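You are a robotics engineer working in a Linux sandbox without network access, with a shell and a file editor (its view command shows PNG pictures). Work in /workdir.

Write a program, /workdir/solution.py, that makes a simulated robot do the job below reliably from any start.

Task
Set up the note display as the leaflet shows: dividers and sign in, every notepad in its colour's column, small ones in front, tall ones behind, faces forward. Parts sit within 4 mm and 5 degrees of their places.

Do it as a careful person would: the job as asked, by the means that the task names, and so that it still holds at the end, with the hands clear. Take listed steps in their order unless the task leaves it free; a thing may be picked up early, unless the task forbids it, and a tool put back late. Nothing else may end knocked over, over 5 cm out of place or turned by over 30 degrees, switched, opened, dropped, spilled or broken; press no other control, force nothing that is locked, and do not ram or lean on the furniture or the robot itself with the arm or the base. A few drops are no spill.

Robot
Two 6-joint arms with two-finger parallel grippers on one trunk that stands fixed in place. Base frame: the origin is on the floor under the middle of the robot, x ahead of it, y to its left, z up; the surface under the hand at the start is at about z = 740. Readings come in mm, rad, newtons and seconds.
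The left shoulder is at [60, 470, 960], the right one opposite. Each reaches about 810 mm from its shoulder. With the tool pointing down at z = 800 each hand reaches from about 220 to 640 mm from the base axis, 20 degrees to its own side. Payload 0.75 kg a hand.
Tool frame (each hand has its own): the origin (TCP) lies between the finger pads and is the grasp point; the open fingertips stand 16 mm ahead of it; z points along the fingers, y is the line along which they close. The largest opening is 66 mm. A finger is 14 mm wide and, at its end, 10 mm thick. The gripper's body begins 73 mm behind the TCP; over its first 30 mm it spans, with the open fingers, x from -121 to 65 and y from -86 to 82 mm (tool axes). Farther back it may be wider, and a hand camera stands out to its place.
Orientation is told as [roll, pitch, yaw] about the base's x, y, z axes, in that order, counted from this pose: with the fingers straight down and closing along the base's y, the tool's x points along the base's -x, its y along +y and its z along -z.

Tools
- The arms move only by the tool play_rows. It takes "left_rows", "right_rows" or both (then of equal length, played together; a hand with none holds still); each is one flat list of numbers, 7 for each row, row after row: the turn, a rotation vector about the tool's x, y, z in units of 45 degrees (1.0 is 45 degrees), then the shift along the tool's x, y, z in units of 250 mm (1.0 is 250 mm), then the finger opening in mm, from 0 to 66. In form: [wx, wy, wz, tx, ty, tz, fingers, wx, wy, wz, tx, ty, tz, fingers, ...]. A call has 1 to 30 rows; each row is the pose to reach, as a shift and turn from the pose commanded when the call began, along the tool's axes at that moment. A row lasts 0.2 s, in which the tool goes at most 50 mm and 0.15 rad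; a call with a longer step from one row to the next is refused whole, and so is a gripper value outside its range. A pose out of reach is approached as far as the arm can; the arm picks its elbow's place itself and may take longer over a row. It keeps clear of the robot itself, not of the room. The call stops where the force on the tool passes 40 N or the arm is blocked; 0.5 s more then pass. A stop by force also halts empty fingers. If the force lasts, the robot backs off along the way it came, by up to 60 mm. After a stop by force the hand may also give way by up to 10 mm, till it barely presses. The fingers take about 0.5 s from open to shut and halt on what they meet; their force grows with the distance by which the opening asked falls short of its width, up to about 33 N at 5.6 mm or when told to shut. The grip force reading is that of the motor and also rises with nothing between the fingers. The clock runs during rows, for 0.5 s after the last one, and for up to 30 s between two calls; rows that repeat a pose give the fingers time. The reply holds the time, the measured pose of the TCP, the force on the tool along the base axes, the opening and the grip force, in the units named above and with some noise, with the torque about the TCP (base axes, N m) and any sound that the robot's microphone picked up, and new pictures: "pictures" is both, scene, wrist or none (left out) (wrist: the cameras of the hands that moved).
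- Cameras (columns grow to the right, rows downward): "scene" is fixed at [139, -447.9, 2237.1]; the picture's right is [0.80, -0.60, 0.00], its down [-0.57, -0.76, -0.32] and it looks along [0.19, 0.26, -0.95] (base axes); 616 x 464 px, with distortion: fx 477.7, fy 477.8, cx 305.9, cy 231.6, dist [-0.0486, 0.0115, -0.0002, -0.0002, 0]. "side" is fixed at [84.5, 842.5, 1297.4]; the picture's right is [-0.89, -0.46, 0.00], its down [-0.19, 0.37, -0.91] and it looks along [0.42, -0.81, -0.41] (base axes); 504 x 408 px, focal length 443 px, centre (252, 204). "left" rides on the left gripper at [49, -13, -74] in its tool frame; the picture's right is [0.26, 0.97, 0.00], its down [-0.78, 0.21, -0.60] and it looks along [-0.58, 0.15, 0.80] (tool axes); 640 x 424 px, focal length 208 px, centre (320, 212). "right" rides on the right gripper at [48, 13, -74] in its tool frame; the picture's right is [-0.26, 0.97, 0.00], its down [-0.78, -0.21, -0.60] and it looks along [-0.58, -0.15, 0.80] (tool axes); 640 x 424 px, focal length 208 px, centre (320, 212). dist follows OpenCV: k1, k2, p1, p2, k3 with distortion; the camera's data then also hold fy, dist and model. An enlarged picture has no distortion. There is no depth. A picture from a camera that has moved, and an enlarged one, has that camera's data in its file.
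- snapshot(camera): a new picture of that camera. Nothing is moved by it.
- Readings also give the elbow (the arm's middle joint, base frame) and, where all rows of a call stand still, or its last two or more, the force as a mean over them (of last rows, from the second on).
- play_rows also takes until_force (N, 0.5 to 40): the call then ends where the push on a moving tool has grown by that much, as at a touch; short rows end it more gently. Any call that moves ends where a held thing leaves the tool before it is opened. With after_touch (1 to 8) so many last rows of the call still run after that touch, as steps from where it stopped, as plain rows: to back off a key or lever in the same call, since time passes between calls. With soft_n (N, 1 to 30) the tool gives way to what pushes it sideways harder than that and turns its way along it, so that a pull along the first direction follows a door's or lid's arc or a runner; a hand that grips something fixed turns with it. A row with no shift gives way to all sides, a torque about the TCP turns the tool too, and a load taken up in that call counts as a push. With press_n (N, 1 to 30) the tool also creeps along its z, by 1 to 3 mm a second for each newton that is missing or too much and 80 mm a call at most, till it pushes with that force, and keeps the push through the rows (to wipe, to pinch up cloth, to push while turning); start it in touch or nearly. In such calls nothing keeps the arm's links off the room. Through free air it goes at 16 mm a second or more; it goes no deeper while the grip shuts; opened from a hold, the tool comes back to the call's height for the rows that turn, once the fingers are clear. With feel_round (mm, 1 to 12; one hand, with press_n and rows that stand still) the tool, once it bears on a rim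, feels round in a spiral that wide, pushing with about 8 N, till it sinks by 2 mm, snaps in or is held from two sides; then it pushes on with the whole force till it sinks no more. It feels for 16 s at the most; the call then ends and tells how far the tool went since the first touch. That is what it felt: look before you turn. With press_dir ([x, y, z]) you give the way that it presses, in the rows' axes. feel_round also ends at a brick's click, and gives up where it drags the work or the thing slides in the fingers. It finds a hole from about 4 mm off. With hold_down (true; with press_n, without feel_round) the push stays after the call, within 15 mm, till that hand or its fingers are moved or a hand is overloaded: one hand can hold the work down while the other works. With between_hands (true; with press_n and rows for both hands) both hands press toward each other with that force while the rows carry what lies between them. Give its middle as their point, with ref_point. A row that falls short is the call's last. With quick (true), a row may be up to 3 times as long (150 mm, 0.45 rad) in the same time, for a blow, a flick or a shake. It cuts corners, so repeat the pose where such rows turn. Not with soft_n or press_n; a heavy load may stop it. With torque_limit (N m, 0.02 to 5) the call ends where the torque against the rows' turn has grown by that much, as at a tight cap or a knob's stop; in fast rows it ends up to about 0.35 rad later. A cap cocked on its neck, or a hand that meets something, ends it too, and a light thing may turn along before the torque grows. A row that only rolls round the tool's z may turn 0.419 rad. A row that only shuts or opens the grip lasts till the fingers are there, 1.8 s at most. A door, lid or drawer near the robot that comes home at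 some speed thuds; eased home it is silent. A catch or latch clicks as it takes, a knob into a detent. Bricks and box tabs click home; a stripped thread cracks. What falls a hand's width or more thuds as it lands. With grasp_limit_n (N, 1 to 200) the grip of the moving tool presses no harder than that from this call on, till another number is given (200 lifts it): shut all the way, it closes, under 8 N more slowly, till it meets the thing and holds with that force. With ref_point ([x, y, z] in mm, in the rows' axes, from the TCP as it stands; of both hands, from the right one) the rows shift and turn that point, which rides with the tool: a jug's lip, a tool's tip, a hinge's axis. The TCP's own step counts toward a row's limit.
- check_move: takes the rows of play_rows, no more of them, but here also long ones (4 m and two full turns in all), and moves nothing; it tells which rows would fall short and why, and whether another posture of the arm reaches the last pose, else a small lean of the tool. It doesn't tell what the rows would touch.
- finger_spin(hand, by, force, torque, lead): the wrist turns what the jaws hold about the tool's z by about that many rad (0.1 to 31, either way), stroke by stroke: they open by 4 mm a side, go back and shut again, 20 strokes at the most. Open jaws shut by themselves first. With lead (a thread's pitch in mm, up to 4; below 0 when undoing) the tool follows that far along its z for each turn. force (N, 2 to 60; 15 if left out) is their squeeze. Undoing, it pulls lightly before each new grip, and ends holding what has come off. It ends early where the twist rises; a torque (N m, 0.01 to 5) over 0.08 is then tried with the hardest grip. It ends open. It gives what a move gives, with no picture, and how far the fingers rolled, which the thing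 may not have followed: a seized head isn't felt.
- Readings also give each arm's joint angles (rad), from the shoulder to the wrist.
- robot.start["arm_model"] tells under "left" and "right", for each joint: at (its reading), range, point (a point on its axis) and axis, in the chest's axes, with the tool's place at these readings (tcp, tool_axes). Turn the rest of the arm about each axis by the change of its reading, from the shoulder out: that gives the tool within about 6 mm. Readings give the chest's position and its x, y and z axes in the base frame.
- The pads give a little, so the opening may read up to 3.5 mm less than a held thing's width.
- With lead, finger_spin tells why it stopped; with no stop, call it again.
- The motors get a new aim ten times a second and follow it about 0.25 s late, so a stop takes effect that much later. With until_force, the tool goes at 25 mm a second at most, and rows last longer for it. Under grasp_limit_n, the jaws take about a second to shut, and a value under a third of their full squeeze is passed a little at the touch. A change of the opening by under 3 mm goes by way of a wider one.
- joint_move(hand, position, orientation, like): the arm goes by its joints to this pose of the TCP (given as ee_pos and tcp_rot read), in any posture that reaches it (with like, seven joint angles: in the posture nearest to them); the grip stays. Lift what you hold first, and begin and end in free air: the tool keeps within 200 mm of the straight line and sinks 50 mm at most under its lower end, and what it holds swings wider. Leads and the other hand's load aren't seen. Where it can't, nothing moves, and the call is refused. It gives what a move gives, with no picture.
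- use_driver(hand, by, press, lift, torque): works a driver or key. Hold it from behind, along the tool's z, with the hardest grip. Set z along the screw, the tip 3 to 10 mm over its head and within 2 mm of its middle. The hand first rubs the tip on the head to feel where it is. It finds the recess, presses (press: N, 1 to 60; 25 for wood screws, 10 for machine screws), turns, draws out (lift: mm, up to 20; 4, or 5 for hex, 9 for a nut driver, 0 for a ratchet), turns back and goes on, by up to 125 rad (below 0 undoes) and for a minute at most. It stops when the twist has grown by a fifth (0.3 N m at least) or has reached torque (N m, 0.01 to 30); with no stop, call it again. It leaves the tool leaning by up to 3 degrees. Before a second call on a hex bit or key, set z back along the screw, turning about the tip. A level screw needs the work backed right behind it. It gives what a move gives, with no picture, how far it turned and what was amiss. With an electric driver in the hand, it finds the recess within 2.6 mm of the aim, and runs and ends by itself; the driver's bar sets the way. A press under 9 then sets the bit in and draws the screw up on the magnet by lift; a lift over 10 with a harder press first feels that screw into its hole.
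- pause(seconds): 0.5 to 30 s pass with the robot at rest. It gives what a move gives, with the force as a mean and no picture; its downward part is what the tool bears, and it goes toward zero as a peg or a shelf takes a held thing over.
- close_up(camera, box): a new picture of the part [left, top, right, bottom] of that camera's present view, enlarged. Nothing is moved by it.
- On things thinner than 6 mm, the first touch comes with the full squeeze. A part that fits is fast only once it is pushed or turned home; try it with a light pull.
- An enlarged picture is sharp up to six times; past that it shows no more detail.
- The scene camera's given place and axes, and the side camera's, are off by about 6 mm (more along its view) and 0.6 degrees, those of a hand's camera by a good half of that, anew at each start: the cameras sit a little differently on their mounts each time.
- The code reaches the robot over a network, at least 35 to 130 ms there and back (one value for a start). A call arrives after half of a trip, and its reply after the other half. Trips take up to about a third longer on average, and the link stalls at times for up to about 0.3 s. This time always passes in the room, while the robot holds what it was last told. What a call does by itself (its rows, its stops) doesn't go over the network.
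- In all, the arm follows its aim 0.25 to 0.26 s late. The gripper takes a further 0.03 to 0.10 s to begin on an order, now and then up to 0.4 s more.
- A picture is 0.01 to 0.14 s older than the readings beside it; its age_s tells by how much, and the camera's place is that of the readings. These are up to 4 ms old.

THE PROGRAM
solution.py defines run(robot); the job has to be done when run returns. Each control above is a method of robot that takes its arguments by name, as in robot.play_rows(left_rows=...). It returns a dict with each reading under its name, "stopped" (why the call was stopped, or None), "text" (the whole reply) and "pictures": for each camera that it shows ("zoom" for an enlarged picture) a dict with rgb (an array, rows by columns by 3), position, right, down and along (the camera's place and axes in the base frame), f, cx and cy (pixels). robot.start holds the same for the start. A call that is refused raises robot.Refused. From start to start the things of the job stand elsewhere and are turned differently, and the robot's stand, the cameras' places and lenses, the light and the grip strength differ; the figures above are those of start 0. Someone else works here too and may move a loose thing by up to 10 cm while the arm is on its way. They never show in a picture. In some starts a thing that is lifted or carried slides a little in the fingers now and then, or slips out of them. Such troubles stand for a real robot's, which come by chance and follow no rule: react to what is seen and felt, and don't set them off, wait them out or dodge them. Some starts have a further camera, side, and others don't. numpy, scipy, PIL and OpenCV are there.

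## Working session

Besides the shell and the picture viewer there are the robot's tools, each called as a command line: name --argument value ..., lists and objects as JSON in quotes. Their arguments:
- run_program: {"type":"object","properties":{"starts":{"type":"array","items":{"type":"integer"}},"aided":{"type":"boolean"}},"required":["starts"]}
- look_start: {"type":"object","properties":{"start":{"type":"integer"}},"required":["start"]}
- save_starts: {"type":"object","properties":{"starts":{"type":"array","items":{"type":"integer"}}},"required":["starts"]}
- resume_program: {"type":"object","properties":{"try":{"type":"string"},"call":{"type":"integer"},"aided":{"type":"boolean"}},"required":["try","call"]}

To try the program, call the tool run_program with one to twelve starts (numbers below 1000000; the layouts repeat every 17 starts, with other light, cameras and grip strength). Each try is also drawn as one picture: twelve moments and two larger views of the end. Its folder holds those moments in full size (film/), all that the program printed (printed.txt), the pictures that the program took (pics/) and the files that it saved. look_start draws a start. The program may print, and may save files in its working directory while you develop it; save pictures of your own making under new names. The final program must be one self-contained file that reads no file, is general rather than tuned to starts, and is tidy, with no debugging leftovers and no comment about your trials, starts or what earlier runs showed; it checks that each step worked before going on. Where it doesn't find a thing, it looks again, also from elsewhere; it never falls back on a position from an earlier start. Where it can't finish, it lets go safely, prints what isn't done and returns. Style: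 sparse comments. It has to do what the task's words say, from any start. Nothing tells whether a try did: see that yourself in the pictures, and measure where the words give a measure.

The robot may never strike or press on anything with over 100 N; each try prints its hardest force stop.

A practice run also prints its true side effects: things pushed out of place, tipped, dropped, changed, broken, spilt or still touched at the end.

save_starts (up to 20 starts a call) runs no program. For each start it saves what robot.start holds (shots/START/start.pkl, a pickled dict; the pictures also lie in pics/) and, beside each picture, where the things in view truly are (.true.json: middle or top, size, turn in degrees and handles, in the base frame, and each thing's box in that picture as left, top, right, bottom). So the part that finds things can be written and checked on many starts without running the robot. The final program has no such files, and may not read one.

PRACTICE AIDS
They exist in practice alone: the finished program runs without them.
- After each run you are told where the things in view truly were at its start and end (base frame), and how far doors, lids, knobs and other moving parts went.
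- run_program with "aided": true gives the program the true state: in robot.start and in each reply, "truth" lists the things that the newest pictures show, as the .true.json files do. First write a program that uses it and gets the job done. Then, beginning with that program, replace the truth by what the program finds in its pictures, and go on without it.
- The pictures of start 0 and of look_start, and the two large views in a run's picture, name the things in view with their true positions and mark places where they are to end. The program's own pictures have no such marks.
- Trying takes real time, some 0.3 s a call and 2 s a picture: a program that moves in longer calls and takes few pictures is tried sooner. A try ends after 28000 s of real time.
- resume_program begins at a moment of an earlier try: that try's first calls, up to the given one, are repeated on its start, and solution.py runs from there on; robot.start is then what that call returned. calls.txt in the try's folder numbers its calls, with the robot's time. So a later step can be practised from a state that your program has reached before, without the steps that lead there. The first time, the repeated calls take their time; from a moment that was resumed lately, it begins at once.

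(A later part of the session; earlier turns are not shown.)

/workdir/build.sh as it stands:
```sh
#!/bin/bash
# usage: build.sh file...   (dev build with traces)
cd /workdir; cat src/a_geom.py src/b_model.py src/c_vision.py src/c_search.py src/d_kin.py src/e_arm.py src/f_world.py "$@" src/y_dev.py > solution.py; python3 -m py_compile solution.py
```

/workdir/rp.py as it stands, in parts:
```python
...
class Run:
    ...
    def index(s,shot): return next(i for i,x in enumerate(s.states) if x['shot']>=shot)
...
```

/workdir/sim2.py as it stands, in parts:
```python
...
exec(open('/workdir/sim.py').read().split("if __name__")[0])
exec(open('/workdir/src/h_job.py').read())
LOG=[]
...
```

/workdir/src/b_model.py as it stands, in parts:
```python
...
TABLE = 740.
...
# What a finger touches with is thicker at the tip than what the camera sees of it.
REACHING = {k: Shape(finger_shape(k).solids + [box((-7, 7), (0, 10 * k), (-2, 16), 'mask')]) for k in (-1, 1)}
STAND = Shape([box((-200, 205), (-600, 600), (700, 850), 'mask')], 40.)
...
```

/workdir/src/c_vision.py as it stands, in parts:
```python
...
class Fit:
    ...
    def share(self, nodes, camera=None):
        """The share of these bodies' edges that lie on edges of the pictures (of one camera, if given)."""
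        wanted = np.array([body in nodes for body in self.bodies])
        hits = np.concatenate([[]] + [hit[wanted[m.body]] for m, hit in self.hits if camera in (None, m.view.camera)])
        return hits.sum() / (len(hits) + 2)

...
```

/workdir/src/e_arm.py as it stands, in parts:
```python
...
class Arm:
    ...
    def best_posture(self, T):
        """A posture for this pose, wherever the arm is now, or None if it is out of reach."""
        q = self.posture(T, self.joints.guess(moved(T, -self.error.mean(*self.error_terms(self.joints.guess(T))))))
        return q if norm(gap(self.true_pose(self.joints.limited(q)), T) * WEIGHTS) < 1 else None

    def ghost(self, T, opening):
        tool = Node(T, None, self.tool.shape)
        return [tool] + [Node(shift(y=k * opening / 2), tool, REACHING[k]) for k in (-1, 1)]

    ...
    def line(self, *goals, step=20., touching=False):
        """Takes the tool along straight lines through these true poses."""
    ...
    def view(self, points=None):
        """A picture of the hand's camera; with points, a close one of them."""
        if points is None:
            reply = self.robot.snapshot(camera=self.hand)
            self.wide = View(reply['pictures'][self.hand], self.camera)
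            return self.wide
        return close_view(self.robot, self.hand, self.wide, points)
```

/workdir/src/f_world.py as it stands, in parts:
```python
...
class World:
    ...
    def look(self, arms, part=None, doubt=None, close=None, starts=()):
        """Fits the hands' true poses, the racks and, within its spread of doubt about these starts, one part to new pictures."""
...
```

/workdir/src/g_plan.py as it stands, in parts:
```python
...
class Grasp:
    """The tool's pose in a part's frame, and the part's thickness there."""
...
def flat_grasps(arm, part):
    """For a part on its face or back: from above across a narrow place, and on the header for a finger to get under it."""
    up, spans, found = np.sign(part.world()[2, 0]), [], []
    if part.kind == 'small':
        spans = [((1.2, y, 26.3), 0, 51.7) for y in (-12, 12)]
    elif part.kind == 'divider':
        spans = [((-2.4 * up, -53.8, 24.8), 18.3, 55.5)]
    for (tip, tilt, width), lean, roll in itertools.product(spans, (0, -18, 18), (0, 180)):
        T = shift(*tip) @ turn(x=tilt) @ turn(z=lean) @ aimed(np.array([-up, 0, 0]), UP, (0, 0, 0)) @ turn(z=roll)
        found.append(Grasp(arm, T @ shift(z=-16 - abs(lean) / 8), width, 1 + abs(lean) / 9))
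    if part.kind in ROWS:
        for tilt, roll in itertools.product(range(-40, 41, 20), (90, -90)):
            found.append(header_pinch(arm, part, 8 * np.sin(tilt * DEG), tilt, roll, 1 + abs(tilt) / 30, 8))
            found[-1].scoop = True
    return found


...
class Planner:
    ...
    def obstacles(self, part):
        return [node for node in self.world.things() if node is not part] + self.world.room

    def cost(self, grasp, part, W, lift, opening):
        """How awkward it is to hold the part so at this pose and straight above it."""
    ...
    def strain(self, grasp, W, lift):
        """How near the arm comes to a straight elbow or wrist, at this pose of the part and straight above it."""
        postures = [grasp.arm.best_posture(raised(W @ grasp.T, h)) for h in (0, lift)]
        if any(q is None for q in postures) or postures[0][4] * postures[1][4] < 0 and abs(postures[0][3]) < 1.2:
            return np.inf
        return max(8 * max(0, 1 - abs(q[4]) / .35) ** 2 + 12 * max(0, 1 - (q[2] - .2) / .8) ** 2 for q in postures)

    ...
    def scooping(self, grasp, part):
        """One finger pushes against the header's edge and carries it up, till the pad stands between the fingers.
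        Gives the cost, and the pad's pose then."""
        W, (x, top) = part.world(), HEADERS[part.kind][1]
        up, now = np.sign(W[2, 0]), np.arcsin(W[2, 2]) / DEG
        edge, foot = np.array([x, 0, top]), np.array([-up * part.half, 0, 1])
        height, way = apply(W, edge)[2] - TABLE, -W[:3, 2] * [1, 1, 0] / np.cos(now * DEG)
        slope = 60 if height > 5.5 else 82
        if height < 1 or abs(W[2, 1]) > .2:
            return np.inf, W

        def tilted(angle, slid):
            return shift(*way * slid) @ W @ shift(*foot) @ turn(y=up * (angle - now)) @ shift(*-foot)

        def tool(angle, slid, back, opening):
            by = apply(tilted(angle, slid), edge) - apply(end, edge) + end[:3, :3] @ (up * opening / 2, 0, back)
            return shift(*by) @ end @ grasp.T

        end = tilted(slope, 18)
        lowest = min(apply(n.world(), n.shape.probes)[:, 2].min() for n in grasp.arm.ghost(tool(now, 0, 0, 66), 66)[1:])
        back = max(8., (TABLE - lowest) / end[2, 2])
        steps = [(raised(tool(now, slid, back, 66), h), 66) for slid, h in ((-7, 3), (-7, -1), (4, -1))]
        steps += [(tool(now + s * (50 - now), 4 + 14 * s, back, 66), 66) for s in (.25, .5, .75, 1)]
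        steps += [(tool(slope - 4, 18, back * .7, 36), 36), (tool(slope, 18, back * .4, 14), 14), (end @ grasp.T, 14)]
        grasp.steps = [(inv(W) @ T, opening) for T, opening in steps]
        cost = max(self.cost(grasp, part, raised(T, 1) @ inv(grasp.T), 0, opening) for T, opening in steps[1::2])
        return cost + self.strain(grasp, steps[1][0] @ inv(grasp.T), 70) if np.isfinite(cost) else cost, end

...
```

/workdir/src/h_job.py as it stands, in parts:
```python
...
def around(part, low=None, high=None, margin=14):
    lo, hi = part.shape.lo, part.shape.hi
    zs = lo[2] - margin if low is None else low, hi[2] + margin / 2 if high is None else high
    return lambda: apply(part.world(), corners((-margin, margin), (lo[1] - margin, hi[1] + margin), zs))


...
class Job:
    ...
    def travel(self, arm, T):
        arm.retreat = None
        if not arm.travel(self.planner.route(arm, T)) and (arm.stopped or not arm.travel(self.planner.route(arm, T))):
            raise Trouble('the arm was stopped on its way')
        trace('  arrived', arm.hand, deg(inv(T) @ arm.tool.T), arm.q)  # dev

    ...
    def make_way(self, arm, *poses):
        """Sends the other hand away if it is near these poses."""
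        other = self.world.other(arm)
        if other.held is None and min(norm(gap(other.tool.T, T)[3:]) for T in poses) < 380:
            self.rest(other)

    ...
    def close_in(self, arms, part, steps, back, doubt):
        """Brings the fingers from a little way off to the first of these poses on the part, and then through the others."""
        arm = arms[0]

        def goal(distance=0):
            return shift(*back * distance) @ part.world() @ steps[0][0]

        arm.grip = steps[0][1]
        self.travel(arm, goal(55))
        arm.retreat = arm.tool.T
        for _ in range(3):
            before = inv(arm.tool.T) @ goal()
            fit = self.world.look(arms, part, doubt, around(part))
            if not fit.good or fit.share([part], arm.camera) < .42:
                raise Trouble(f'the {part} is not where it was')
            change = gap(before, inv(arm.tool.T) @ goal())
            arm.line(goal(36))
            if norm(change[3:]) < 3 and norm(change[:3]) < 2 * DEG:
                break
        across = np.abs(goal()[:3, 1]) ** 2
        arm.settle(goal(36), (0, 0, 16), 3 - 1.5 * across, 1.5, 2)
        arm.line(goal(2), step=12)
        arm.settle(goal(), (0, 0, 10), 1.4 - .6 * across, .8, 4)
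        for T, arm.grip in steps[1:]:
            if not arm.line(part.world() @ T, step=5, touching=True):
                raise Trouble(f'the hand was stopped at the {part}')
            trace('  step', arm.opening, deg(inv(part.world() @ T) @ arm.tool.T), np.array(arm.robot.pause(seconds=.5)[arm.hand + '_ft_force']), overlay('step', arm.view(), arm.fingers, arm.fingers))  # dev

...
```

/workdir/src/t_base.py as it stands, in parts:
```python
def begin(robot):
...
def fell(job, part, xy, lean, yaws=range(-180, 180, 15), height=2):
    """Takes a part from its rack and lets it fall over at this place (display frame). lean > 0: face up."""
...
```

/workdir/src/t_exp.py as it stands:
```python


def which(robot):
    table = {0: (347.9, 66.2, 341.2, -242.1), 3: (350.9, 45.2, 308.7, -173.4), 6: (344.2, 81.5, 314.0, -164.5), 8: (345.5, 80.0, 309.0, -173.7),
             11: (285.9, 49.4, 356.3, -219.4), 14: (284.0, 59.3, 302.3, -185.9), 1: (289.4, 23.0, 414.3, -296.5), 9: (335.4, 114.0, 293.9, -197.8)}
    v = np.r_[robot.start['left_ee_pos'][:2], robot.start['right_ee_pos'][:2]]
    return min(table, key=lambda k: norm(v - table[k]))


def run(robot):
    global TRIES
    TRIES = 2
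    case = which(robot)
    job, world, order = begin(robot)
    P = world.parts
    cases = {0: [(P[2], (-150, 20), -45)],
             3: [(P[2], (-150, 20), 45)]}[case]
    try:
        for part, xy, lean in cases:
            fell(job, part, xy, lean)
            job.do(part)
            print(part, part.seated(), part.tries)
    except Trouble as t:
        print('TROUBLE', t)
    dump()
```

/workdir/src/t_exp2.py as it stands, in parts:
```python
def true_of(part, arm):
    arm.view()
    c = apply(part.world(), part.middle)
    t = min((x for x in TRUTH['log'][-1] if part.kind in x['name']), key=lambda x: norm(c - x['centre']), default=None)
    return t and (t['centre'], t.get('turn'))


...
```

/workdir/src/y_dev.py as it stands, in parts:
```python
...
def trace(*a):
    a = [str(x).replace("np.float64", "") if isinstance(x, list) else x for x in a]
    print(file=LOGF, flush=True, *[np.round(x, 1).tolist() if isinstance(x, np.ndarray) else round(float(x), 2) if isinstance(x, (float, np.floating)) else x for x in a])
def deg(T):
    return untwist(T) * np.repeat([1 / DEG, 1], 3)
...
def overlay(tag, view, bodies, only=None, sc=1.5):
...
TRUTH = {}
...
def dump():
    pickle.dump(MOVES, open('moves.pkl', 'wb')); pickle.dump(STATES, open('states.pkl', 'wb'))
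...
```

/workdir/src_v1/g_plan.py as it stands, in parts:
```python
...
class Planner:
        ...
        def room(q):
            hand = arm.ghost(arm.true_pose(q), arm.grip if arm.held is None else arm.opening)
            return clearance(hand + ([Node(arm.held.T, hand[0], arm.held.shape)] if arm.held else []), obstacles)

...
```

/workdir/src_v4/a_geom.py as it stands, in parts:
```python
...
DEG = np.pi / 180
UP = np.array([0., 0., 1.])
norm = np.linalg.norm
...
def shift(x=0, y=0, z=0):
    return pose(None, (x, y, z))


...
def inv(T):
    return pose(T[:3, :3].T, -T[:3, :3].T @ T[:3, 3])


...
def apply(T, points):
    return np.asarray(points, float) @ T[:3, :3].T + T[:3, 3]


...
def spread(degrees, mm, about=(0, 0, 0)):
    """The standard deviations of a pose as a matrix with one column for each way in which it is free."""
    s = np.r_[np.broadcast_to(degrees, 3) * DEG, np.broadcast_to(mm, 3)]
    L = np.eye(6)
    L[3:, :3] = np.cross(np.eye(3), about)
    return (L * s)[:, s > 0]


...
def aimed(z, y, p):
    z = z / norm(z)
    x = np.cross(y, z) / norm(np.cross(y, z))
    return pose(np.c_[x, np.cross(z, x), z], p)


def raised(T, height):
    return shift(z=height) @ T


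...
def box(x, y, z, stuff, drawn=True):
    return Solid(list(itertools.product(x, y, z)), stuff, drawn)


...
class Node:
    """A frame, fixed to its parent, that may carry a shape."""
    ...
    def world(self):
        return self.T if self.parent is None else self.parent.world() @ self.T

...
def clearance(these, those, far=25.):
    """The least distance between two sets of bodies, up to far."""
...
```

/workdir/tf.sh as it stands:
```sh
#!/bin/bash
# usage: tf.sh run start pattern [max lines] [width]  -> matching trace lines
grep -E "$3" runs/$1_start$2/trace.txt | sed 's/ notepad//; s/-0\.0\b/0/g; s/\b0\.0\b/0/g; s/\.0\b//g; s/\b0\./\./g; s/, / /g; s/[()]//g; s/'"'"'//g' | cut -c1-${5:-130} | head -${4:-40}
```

run_program --starts '[0]' --aided true

```text
start 0: the program ran to its end; ended at 164 s after 138 calls; force stops 0; side effects: none; picture: runs/028_start0/film.png
truly, at the start (base frame, mm): small bagged notepad middle [330.0, 160.0, 784.0], turned -90.0 degrees; small bagged notepad middle [370.0, 160.0, 784.0], turned -90.0 degrees; square bagged notepad middle [410.0, 160.0, 796.0], turned -90.0 degrees; square bagged notepad middle [450.0, 160.0, 796.0], turned -90.0 degrees; tall bagged notepad middle [490.0, 160.0, 812.0], turned -90.0 degrees; tall bagged notepad middle [530.0, 160.0, 812.0], turned -90.0 degrees; small bagged notepad middle [385.0, -340.0, 784.0], turned -90.0 degrees; small bagged notepad middle [425.0, -340.0, 784.0], turned -90.0 degrees; square bagged notepad middle [465.0, -340.0, 796.0], turned -90.0 degrees; square bagged notepad middle [505.0, -340.0, 796.0], turned -90.0 degrees; tall bagged notepad middle [545.0, -340.0, 812.0], turned -90.0 degrees; tall bagged notepad middle [585.0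, -340.0, 812.0], turned -90.0 degrees; display divider middle [464.0, -468.0, 805.0], turned -89.0 degrees; display divider middle [464.0, -498.0, 805.0], turned -89.0 degrees; display divider middle [465.0, -528.0, 805.0], turned -89.0 degrees; header sign middle [480.0, 282.0, 788.0], turned -14.0 degrees
truly, at the end (base frame, mm): small bagged notepad middle [330.0, 160.0, 784.0], turned -90.0 degrees; small bagged notepad middle [370.0, 160.0, 784.0], turned -90.0 degrees; square bagged notepad middle [375.0, -70.0, 745.0], turned -179.0 degrees; square bagged notepad middle [450.0, 160.0, 796.0], turned -90.0 degrees; tall bagged notepad middle [490.0, 160.0, 812.0], turned -90.0 degrees; tall bagged notepad middle [530.0, 160.0, 812.0], turned -90.0 degrees; small bagged notepad middle [385.0, -340.0, 784.0], turned -90.0 degrees; small bagged notepad middle [425.0, -340.0, 784.0], turned -90.0 degrees; square bagged notepad middle [465.0, -340.0, 796.0], turned -90.0 degrees; square bagged notepad middle [505.0, -340.0, 796.0], turned -90.0 degrees; tall bagged notepad middle [545.0, -340.0, 812.0], turned -90.0 degrees; tall bagged notepad middle [585.0, -340.0, 812.0], turned -90.0 degrees; display divider middle [464.0, -468.0, 805.0], turned -89.0 degrees; display divider middle [464.0, -498.0, 805.0], turned -89.0 degrees; display divider middle [465.0, -528.0, 805.0], turned -89.0 degrees; header sign middle [480.0, 282.0, 788.0], turned -14.0 degrees
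TROUBLE the place is out of reach
```

```bash
cd /workdir; ./tf.sh 028 0 '^(PROBE|SCOOP|AFTER|TROUBLE|FOUND|REFUSED|SHORT|STOPPED)' 40 200
```

```text
PROBE 90 1 [9 9.4 66 6 4.9 66 3 3.1 66 0 1.9 65.6 -3 1.7 65.2 -6 2.4 64.9]
PROBE 75 1 [9 7.8 66.1 6 4.3 66.1 3 4.2 66.2 0 4.1 66.2 -3 3.9 66.2 -6 4.5 66.2]
PROBE 60 1 [9 8.2 66.1 6 6.3 66.1 3 6.1 65.4 0 6 65.5 -3 5.9 65.4 -6 6.2 65.7]
PROBE 48 1 [9 8.2 65.8 6 7.8 65.8 3 7.7 65.4 0 7.8 65.6 -3 7.3 65 -6 7.4 65.1]
FOUND green square 1.8 astray [-69.1 -69.3 -68.9 383.1 -111.8 745] T[-.6 .4 0]
```

```bash
cd /workdir; python3 - <<'E'
p='src/b_model.py'; s=open(p).read()
s=s.replace("box((-7, 7), (0, 10 * k), (-2, 16), 'mask')","box((-7, 7), (0, 9.3 * k), (-2, 17.4), 'mask')")
open(p,'w').write(s)
p='src/g_plan.py'; s=open(p).read()
s=s.replace("shift(z=-16 - abs(lean) / 8)","shift(z=-17.4 - abs(lean) / 8)")
a=s.index("        end = tilted(slope, 18)")
b=s.index("        grasp.steps = [(inv(W) @ T, opening) for T, opening in steps]")
s=s[:a]+'''        others = [node for node in self.obstacles(part) if node is not self.world.room[0]]
        far = next((d + 1 for d in range(3, 30, 3) if clearance([Node(shift(*way * d) @ W, None, part.shape)], others, 1) < 0), 30)
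        end = tilted(slope, far)
        lowest = min(apply(n.world(), n.shape.probes)[:, 2].min() for n in grasp.arm.ghost(tool(now, 0, 0, 66), 66)[1:])
        back = max(8., (TABLE - lowest) / end[2, 2])
        steps = [(raised(tool(now, slid, back, 66), h), 66) for slid, h in ((-7, 3), (-7, -1.5), (5, -1.5))]
        steps += [(tool(now + s * (50 - now), min(slid, far), back, 66), 66) for s, slid in ((.06, 13), (.15, 22), (.45, 27), (1, 30))]
        steps += [(tool(slope - 4, far, back * .7, 36), 36), (tool(slope, far, back * .4, 14), 14), (end @ grasp.T, 14)]
'''+s[b:]
s=s.replace("self.cost(grasp, part, raised(T, 1) @ inv(grasp.T), 0, opening) for T, opening in steps[1::2])","self.cost(grasp, part, raised(T, 1.5) @ inv(grasp.T), 0, opening) for T, opening in steps[1::2])")
open(p,'w').write(s)
p='src/h_job.py'; s=open(p).read()
s=s.replace("np.array(arm.robot.pause(seconds=.5)[arm.hand + '_ft_force']), overlay('step', arm.view(), arm.fingers, arm.fingers))","overlay('step', arm.view(), arm.fingers, arm.fingers), true_of(part))")
open(p,'w').write(s)
p='src/y_dev.py'; s=open(p).read()
s+='''def true_of(part):
    if 'log' not in TRUTH: return ''
    c = apply(part.world(), part.middle)
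    t = min((x for x in TRUTH['log'][-1] if part.kind in x['name']), key=lambda x: norm(c - x['centre']), default=None)
    return t and (t['centre'], t['yaw'], t['tilt'])
'''
open(p,'w').write(s)
E
./build.sh src/g_plan.py src/h_job.py src/t_base.py src/t_exp.py
```

```text
(no output)
```

run_program --starts '[0,3]' --aided true

```text
start 0: the program ran to its end; ended at 202 s after 171 calls; force stops 0; side effects: none; picture: runs/029_start0/film.png
truly, at the start (base frame, mm): small bagged notepad middle [330.0, 160.0, 784.0], turned -90.0 degrees; small bagged notepad middle [370.0, 160.0, 784.0], turned -90.0 degrees; square bagged notepad middle [410.0, 160.0, 796.0], turned -90.0 degrees; square bagged notepad middle [450.0, 160.0, 796.0], turned -90.0 degrees; tall bagged notepad middle [490.0, 160.0, 812.0], turned -90.0 degrees; tall bagged notepad middle [530.0, 160.0, 812.0], turned -90.0 degrees; small bagged notepad middle [385.0, -340.0, 784.0], turned -90.0 degrees; small bagged notepad middle [425.0, -340.0, 784.0], turned -90.0 degrees; square bagged notepad middle [465.0, -340.0, 796.0], turned -90.0 degrees; square bagged notepad middle [505.0, -340.0, 796.0], turned -90.0 degrees; tall bagged notepad middle [545.0, -340.0, 812.0], turned -90.0 degrees; tall bagged notepad middle [585.0, -340.0, 812.0], turned -90.0 degrees; display divider middle [464.0, -468.0, 805.0], turned -89.0 degrees; display divider middle [464.0, -498.0, 805.0], turned -89.0 degrees; display divider middle [465.0, -528.0, 805.0], turned -89.0 degrees; header sign middle [480.0, 282.0, 788.0], turned -14.0 degrees
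truly, at the end (base frame, mm): small bagged notepad middle [330.0, 160.0, 784.0], turned -90.0 degrees; small bagged notepad middle [370.0, 160.0, 784.0], turned -90.0 degrees; square bagged notepad middle [377.0, -84.0, 745.0], turned -179.0 degrees; square bagged notepad middle [450.0, 160.0, 796.0], turned -90.0 degrees; tall bagged notepad middle [490.0, 160.0, 812.0], turned -90.0 degrees; tall bagged notepad middle [530.0, 160.0, 812.0], turned -90.0 degrees; small bagged notepad middle [385.0, -340.0, 784.0], turned -90.0 degrees; small bagged notepad middle [425.0, -340.0, 784.0], turned -90.0 degrees; square bagged notepad middle [465.0, -340.0, 796.0], turned -90.0 degrees; square bagged notepad middle [505.0, -340.0, 796.0], turned -90.0 degrees; tall bagged notepad middle [545.0, -340.0, 812.0], turned -90.0 degrees; tall bagged notepad middle [585.0, -340.0, 812.0], turned -90.0 degrees; display divider middle [464.0, -468.0, 805.0], turned -89.0 degrees; display divider middle [464.0, -498.0, 805.0], turned -89.0 degrees; display divider middle [465.0, -528.0, 805.0], turned -89.0 degrees; header sign middle [480.0, 282.0, 788.0], turned -14.0 degrees
green square notepad False 2

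start 3: the program ran to its end; ended at 202 s after 165 calls; force stops 0; side effects: none; picture: runs/029_start3/film.png
truly, at the start (base frame, mm): small bagged notepad middle [396.0, 186.0, 784.0], turned -96.0 degrees; small bagged notepad middle [436.0, 181.0, 784.0], turned -96.0 degrees; square bagged notepad middle [475.0, 177.0, 796.0], turned -96.0 degrees; square bagged notepad middle [515.0, 172.0, 796.0], turned -96.0 degrees; tall bagged notepad middle [555.0, 168.0, 812.0], turned -96.0 degrees; tall bagged notepad middle [595.0, 163.0, 812.0], turned -96.0 degrees; small bagged notepad middle [379.0, -353.0, 784.0], turned -90.0 degrees; small bagged notepad middle [419.0, -353.0, 784.0], turned -90.0 degrees; square bagged notepad middle [459.0, -353.0, 796.0], turned -90.0 degrees; square bagged notepad middle [499.0, -352.0, 796.0], turned -90.0 degrees; tall bagged notepad middle [539.0, -352.0, 812.0], turned -90.0 degrees; tall bagged notepad middle [579.0, -352.0, 812.0], turned -90.0 degrees; display divider middle [581.0, -489.0, 805.0], turned -125.0 degrees; display divider middle [564.0, -514.0, 805.0], turned -125.0 degrees; display divider middle [546.0, -538.0, 805.0], turned -125.0 degrees; header sign middle [490.0, 284.0, 788.0], turned -3.0 degrees
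truly, at the end (base frame, mm): small bagged notepad middle [396.0, 186.0, 784.0], turned -96.0 degrees; small bagged notepad middle [435.0, 181.0, 784.0], turned -96.0 degrees; square bagged notepad middle [369.0, -90.0, 745.0], turned -15.0 degrees; square bagged notepad middle [515.0, 172.0, 796.0], turned -96.0 degrees; tall bagged notepad middle [555.0, 168.0, 812.0], turned -96.0 degrees; tall bagged notepad middle [594.0, 163.0, 812.0], turned -96.0 degrees; small bagged notepad middle [379.0, -353.0, 784.0], turned -90.0 degrees; small bagged notepad middle [419.0, -353.0, 784.0], turned -90.0 degrees; square bagged notepad middle [459.0, -353.0, 796.0], turned -90.0 degrees; square bagged notepad middle [499.0, -352.0, 796.0], turned -90.0 degrees; tall bagged notepad middle [539.0, -352.0, 812.0], turned -90.0 degrees; tall bagged notepad middle [579.0, -352.0, 812.0], turned -90.0 degrees; display divider middle [581.0, -489.0, 805.0], turned -125.0 degrees; display divider middle [564.0, -514.0, 805.0], turned -125.0 degrees; display divider middle [546.0, -538.0, 805.0], turned -125.0 degrees; header sign middle [490.0, 284.0, 788.0], turned -3.0 degrees
green square notepad False 2
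```

```bash
cd /workdir; for s in 0 3; do ./tf.sh 029 $s '^(PLAN|TROUBLE|FOUND|REFUSED|SHORT|STOPPED|SLID|MISSED|CLOSED|INHAND|  step)' 30 200; echo; done
```

```text
CLOSED green square .6 33.6 [0 .2 -.1 .6 0 1.5]
FOUND green square 1.77 astray [-68.8 -69.1 -68.4 383.5 -115.4 745.5] T[-1.6 .8 .6]
PLAN green square 4.06 |r tilt 20 lean -4 roll -1 th .5 at [1 3 85] [0 1.5]
  step 65.8 [-.1 -.4 .2 -.8 .7 -.5] 27 [376 -74 745] -179 90
  step 65.9 [-.3 -.2 0 -2.5 1.5 -2.3] 28 [376 -75 745] -179 90
  step 65.9 [-.4 -.4 .3 -3.6 1.1 -1.7] 29 [376 -77 745] -180 90
  step 65.9 [-.5 -.4 .2 -1.7 1.6 -1.9] 30 [376 -77 745] -180 90
  step 65.9 [0 0 .2 -.9 .3 -1.8] 31 [376 -77 745] -180 90
  step 65.9 [-.2 -.5 .2 -3 .5 -1.7] 32 [376 -77 745] -180 90
  step 36 [-.2 -.1 .1 .5 1.4 1.2] 33 [376 -77 745] -180 90
  step 14 [0 0 0 1.4 1.5 1.3] 34 [376 -77 745] -180 90
  step 14 [.1 0 0 1.1 2.5 1] 35 [376 -77 745] -180 90
MISSED green square 0 25.8 [-.4 0 0 1 3.9 .7]
TROUBLE the fingers did not shut on the green square as they should [.1 65.4 25.8 0] [384 -115.7 744.9] call 114
FOUND green square 1.78 astray [-69.1 -69 -68.7 383.4 -118.1 745.6] T[-1.4 1.1 .7]
PLAN green square 3.9 |r tilt 20 lean -4 roll 1 th .5 at [1 3 85] [0 1.5]
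  step 64.9 [-.3 .4 -.1 1.4 .2 -2.7] 52 [376 -77 745] -180 90
  step 66.2 [.5 0 .2 1.3 -2.8 -4.4] 53 [376 -77 745] -180 90
  step 66.2 [.4 .2 .2 1.8 -1.8 -2.3] 54 [377 -84 745] -179 90
  step 66.2 [.4 .2 .4 2.2 -1.1 -1.3] 55 [377 -84 745] -179 90
  step 66.2 [0 .3 .1 2 -.9 -1.5] 56 [377 -84 745] -179 90
  step 66.2 [.3 .6 .2 2.6 -.7 -1.7] 57 [377 -84 745] -179 90
  step 36.3 [-.3 .1 0 -.3 -.1 1.3] 58 [377 -84 745] -179 90
  step 13.9 [.2 -.1 .2 -.1 -2.8 1.3] 59 [377 -84 745] -179 90
  step 13.9 [-.3 .2 -.1 -.3 0 1.2] 60 [377 -84 745] -179 90
MISSED green square 0 25.3 [.2 .4 0 1 -1.7 1.2]
TROUBLE the fingers did not shut on the green square as they should [0 65.4 25.3 0] [384.1 -118.3 745.8] call 168

CLOSED green square .1 32.7 [.1 .4 .3 .5 -.1 .3]
FOUND green square 1.79 astray [-58.1 75.9 58.1 365.5 -123.7 745.6] T[-.8 -.4 .6]
PLAN green square 8.79 |r tilt 0 lean -4 roll -1 th .5 at [1 0 84] [-3.5 4]
  step 65 [-.4 -.2 -.4 .3 1.2 -1.2] 26 [373 -75 745] -15 90
  step 66 [-.1 0 0 .7 -2.5 -2.9] 27 [373 -78 745] -15 90
  step 66 [0 .3 0 1.5 -2.1 -2.2] 28 [373 -78 745] -15 90
  step 66 [0 .2 0 -.1 -2.5 -2.4] 29 [373 -78 745] -15 90
  step 66 [.4 0 -.1 .2 -1.9 -2.3] 30 [373 -78 745] -15 90
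  step 66 [.1 -.1 .1 1.2 -1.7 -1.1] 31 [373 -78 745] -15 90
  step 35.8 [.2 .1 -.2 .8 -1.9 -.8] 32 [373 -78 745] -15 90
  step 14.2 [.2 -.2 .1 -.9 -2.3 .2] 33 [373 -78 745] -15 90
  step 14.2 [-.2 0 .2 .1 -1.1 .4] 34 [373 -78 745] -15 90
MISSED green square 0 25.9 [.1 .4 .1 .7 -2.4 .3]
TROUBLE the fingers did not shut on the green square as they should [.1 65.7 25.9 0] [366.3 -123.7 745] call 113
FOUND green square 1.8 astray [-57.8 76.1 58.1 364.5 -126.4 745.8] T[-1.6 -.2 .7]
PLAN green square 8.88 |r tilt 0 lean -4 roll 1 th .5 at [1 0 84] [-3.5 4]
  step 65 [.2 -.2 .1 -.1 -.8 -2] 49 [373 -78 745] -15 90
  step 66.3 [-.7 .1 -.1 0 2.8 -2.8] 50 [372 -81 745] -15 90
  step 66.2 [-.2 -.3 -.3 -.8 .2 1.9] 51 [369 -90 745] -15 90
  step 66.2 [-.3 -.2 -.1 -.2 .9 1.9] 52 [369 -90 745] -15 90
  step 66.2 [-.1 .4 -.4 .2 -1.3 .5] 53 [369 -90 745] -15 90
  step 66.2 [.3 .1 -.3 0 -.8 -.8] 54 [369 -90 745] -15 90
  step 36 [-.3 -.1 -.1 -.6 1.2 -.6] 55 [369 -90 745] -15 90
  step 13.7 [-.4 -.2 -.1 .3 1.2 -.6] 56 [369 -90 745] -15 90
  step 13.7 [-.1 0 0 .3 1.2 .6] 57 [369 -90 745] -15 90
MISSED green square 0 25.4 [-.5 -.1 .1 .6 2.3 .5]
TROUBLE the fingers did not shut on the green square as they should [0 65.7 25.4 0] [364.3 -126.8 746.3] call 162
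```

```bash
cd /workdir; cat > src/t_exp2.py <<'E'


def finger_pose(corner, way, pitch, opening=66, roll=1):
    """Pose with the lower finger's inner tip corner there, pointing along way and down by pitch."""
    z = np.cos(pitch * DEG) * way - np.sin(pitch * DEG) * UP
    n = np.sin(pitch * DEG) * way + np.cos(pitch * DEG) * UP
    return aimed(z, n * roll, corner + n * opening / 2 - 17.4 * z)


def attempt(job, part, pitch, path):
    world = job.world
    W = part.world()
    def frame():
        W = part.world(); way = -W[:3, 2] * [1, 1, 0]; edge = apply(W, (2.6, 0, 100.2)); edge[2] = TABLE + 9.3 * np.cos(pitch * DEG)
        return way / norm(way), edge
    way, edge = frame()
    def bad(arm, r):
        g = Grasp(arm, inv(W) @ finger_pose(edge, way, pitch, 66, r), 1)
        return job.planner.strain(g, W, 50) + job.planner.cost(g, part, raised(W, 4), 0, 66) + .1 * abs((arm.best_posture(W @ g.T) if arm.best_posture(W @ g.T) is not None else np.zeros(6))[5])
    c, i, arm, roll = min((bad(a, r), i, a, r) for i, (a, r) in enumerate(itertools.product(world.arms, (1, -1))))
    trace('SCOOP with', arm.hand, c, pitch)
    def at(u, h): return finger_pose(edge + u * way + h * UP, way, pitch, 66, roll)
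    job.make_way(arm, W, arm.tool.T); arm.grip = 66.
    job.travel(arm, at(-10, 45)); world.look([arm], part, spread(1, 1, part.middle), around(part))
    way, edge = frame()
    arm.line(at(-10, 8), step=8)
    def note(tag):
        p = min((apply(arm.tool.T, (0, k * arm.opening / 2, 17.4)) for k in (-1, 1)), key=lambda p: p[2]) - edge
        trace('SCOOP', tag, np.array([p @ way, p[2]]), overlay('s', arm.view(), arm.fingers, arm.fingers), true_of(part))
    for u, h in path:
        arm.line(at(u, h), step=3, touching=True); note((u, h))
    arm.line(at(-15, path[-1][1] + 5), at(-15, 70))
    fit = world.look([arm], part, spread((6, 1, 1), (1, 7, 7), part.centre), around(part, margin=40), [shift(*way * u) @ part.T for u in range(0, 60, 5)])
    trace('AFTER', fit.share([part]), deg(inv(W) @ part.T))


def run(robot):
    job, world, order = begin(robot)
    part = world.parts[2]
    try:
        fell(job, part, (-150, 60), -45)
        for pitch in (50, 46, 55):
            attempt(job, part, pitch, [(-10, -2), (5, -2), (10, 2), (16, 7), (24, 14), (34, 26)])
    except Trouble as t:
        print('TROUBLE', t)
    dump()
E
./build.sh src/g_plan.py src/h_job.py src/t_base.py src/t_exp2.py
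```

```text
(no output)
```

run_program --starts '[0]' --aided true

```text
start 0: the program ran to its end; ended at 174 s after 145 calls; force stops 0; side effects: none; picture: runs/030_start0/film.png
truly, at the start (base frame, mm): small bagged notepad middle [330.0, 160.0, 784.0], turned -90.0 degrees; small bagged notepad middle [370.0, 160.0, 784.0], turned -90.0 degrees; square bagged notepad middle [410.0, 160.0, 796.0], turned -90.0 degrees; square bagged notepad middle [450.0, 160.0, 796.0], turned -90.0 degrees; tall bagged notepad middle [490.0, 160.0, 812.0], turned -90.0 degrees; tall bagged notepad middle [530.0, 160.0, 812.0], turned -90.0 degrees; small bagged notepad middle [385.0, -340.0, 784.0], turned -90.0 degrees; small bagged notepad middle [425.0, -340.0, 784.0], turned -90.0 degrees; square bagged notepad middle [465.0, -340.0, 796.0], turned -90.0 degrees; square bagged notepad middle [505.0, -340.0, 796.0], turned -90.0 degrees; tall bagged notepad middle [545.0, -340.0, 812.0], turned -90.0 degrees; tall bagged notepad middle [585.0, -340.0, 812.0], turned -90.0 degrees; display divider middle [464.0, -468.0, 805.0], turned -89.0 degrees; display divider middle [464.0, -498.0, 805.0], turned -89.0 degrees; display divider middle [465.0, -528.0, 805.0], turned -89.0 degrees; header sign middle [480.0, 282.0, 788.0], turned -14.0 degrees
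truly, at the end (base frame, mm): small bagged notepad middle [334.0, 167.0, 784.0], turned -91.0 degrees; small bagged notepad middle [370.0, 164.0, 784.0], turned -91.0 degrees; square bagged notepad middle [391.0, -65.0, 745.0], turned -158.0 degrees; square bagged notepad middle [450.0, 162.0, 796.0], turned -91.0 degrees; tall bagged notepad middle [490.0, 161.0, 812.0], turned -91.0 degrees; tall bagged notepad middle [530.0, 161.0, 812.0], turned -91.0 degrees; small bagged notepad middle [385.0, -340.0, 784.0], turned -90.0 degrees; small bagged notepad middle [425.0, -340.0, 784.0], turned -90.0 degrees; square bagged notepad middle [465.0, -340.0, 796.0], turned -90.0 degrees; square bagged notepad middle [505.0, -340.0, 796.0], turned -90.0 degrees; tall bagged notepad middle [545.0, -340.0, 812.0], turned -90.0 degrees; tall bagged notepad middle [585.0, -340.0, 812.0], turned -90.0 degrees; display divider middle [464.0, -468.0, 805.0], turned -89.0 degrees; display divider middle [464.0, -498.0, 805.0], turned -89.0 degrees; display divider middle [465.0, -528.0, 805.0], turned -89.0 degrees; header sign middle [480.0, 282.0, 788.0], turned -14.0 degrees
```

```bash
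cd /workdir; ./tf.sh 030 0 '^(PROBE|SCOOP|AFTER|TROUBLE|FOUND|REFUSED|SHORT|STOPPED)' 40 200
```

```text
FOUND green square 1.81 astray [-56.8 -76.1 -56.8 400.1 -76.8 745.1] T[-1.8 .3 .2]
SCOOP with left 2.4 50
SCOOP -10 -2 [-4.5 7.9] 26 [379 -37 745] -163 90
SCOOP 5 -2 [3.6 -.8] 27 [380 -39 747] -163 94
SCOOP 10 2 [8.7 .8] 28 [382 -44 745] -161 91
SCOOP 16 7 [13.6 4.1] 29 [383 -45 745] -161 90
SCOOP 24 14 [23.6 13.3] 30 [383 -45 745] -161 90
SCOOP 34 26 [34.4 25.5] 31 [383 -45 745] -161 90
AFTER .87 [2.3 -.4 -.3 -.4 4.2 -9]
SCOOP with left 7.34 46
SCOOP -10 -2 [-3.2 10.3] 34 [383 -45 745] -161 90
SCOOP 5 -2 [3.1 -.7] 35 [383 -46 749] -161 97
SCOOP 10 2 [7.6 -.6] 36 [384 -49 749] -162 98
SCOOP 16 7 [12.8 2.7] 37 [387 -54 745] -158 90
SCOOP 24 14 [23.8 13.9] 38 [387 -54 745] -158 90
SCOOP 34 26 [33.7 25.7] 39 [387 -54 745] -158 90
AFTER .87 [2.6 0 0 -.1 3.5 -9.6]
SCOOP with left .65 55
SCOOP -10 -2 [-10.9 .5] 42 [387 -54 745] -158 90
SCOOP 5 -2 [3.5 .3] 43 [388 -56 745] -158 90
SCOOP 10 2 [9 .8] 44 [390 -61 745] -158 90
SCOOP 16 7 [14.6 5.2] 45 [391 -65 745] -158 90
SCOOP 24 14 [22.8 12.9] 46 [391 -65 745] -158 90
SCOOP 34 26 [33.5 24.4] 47 [391 -65 745] -158 90
AFTER .87 [0 .1 .7 .2 -.5 -11.6]
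```

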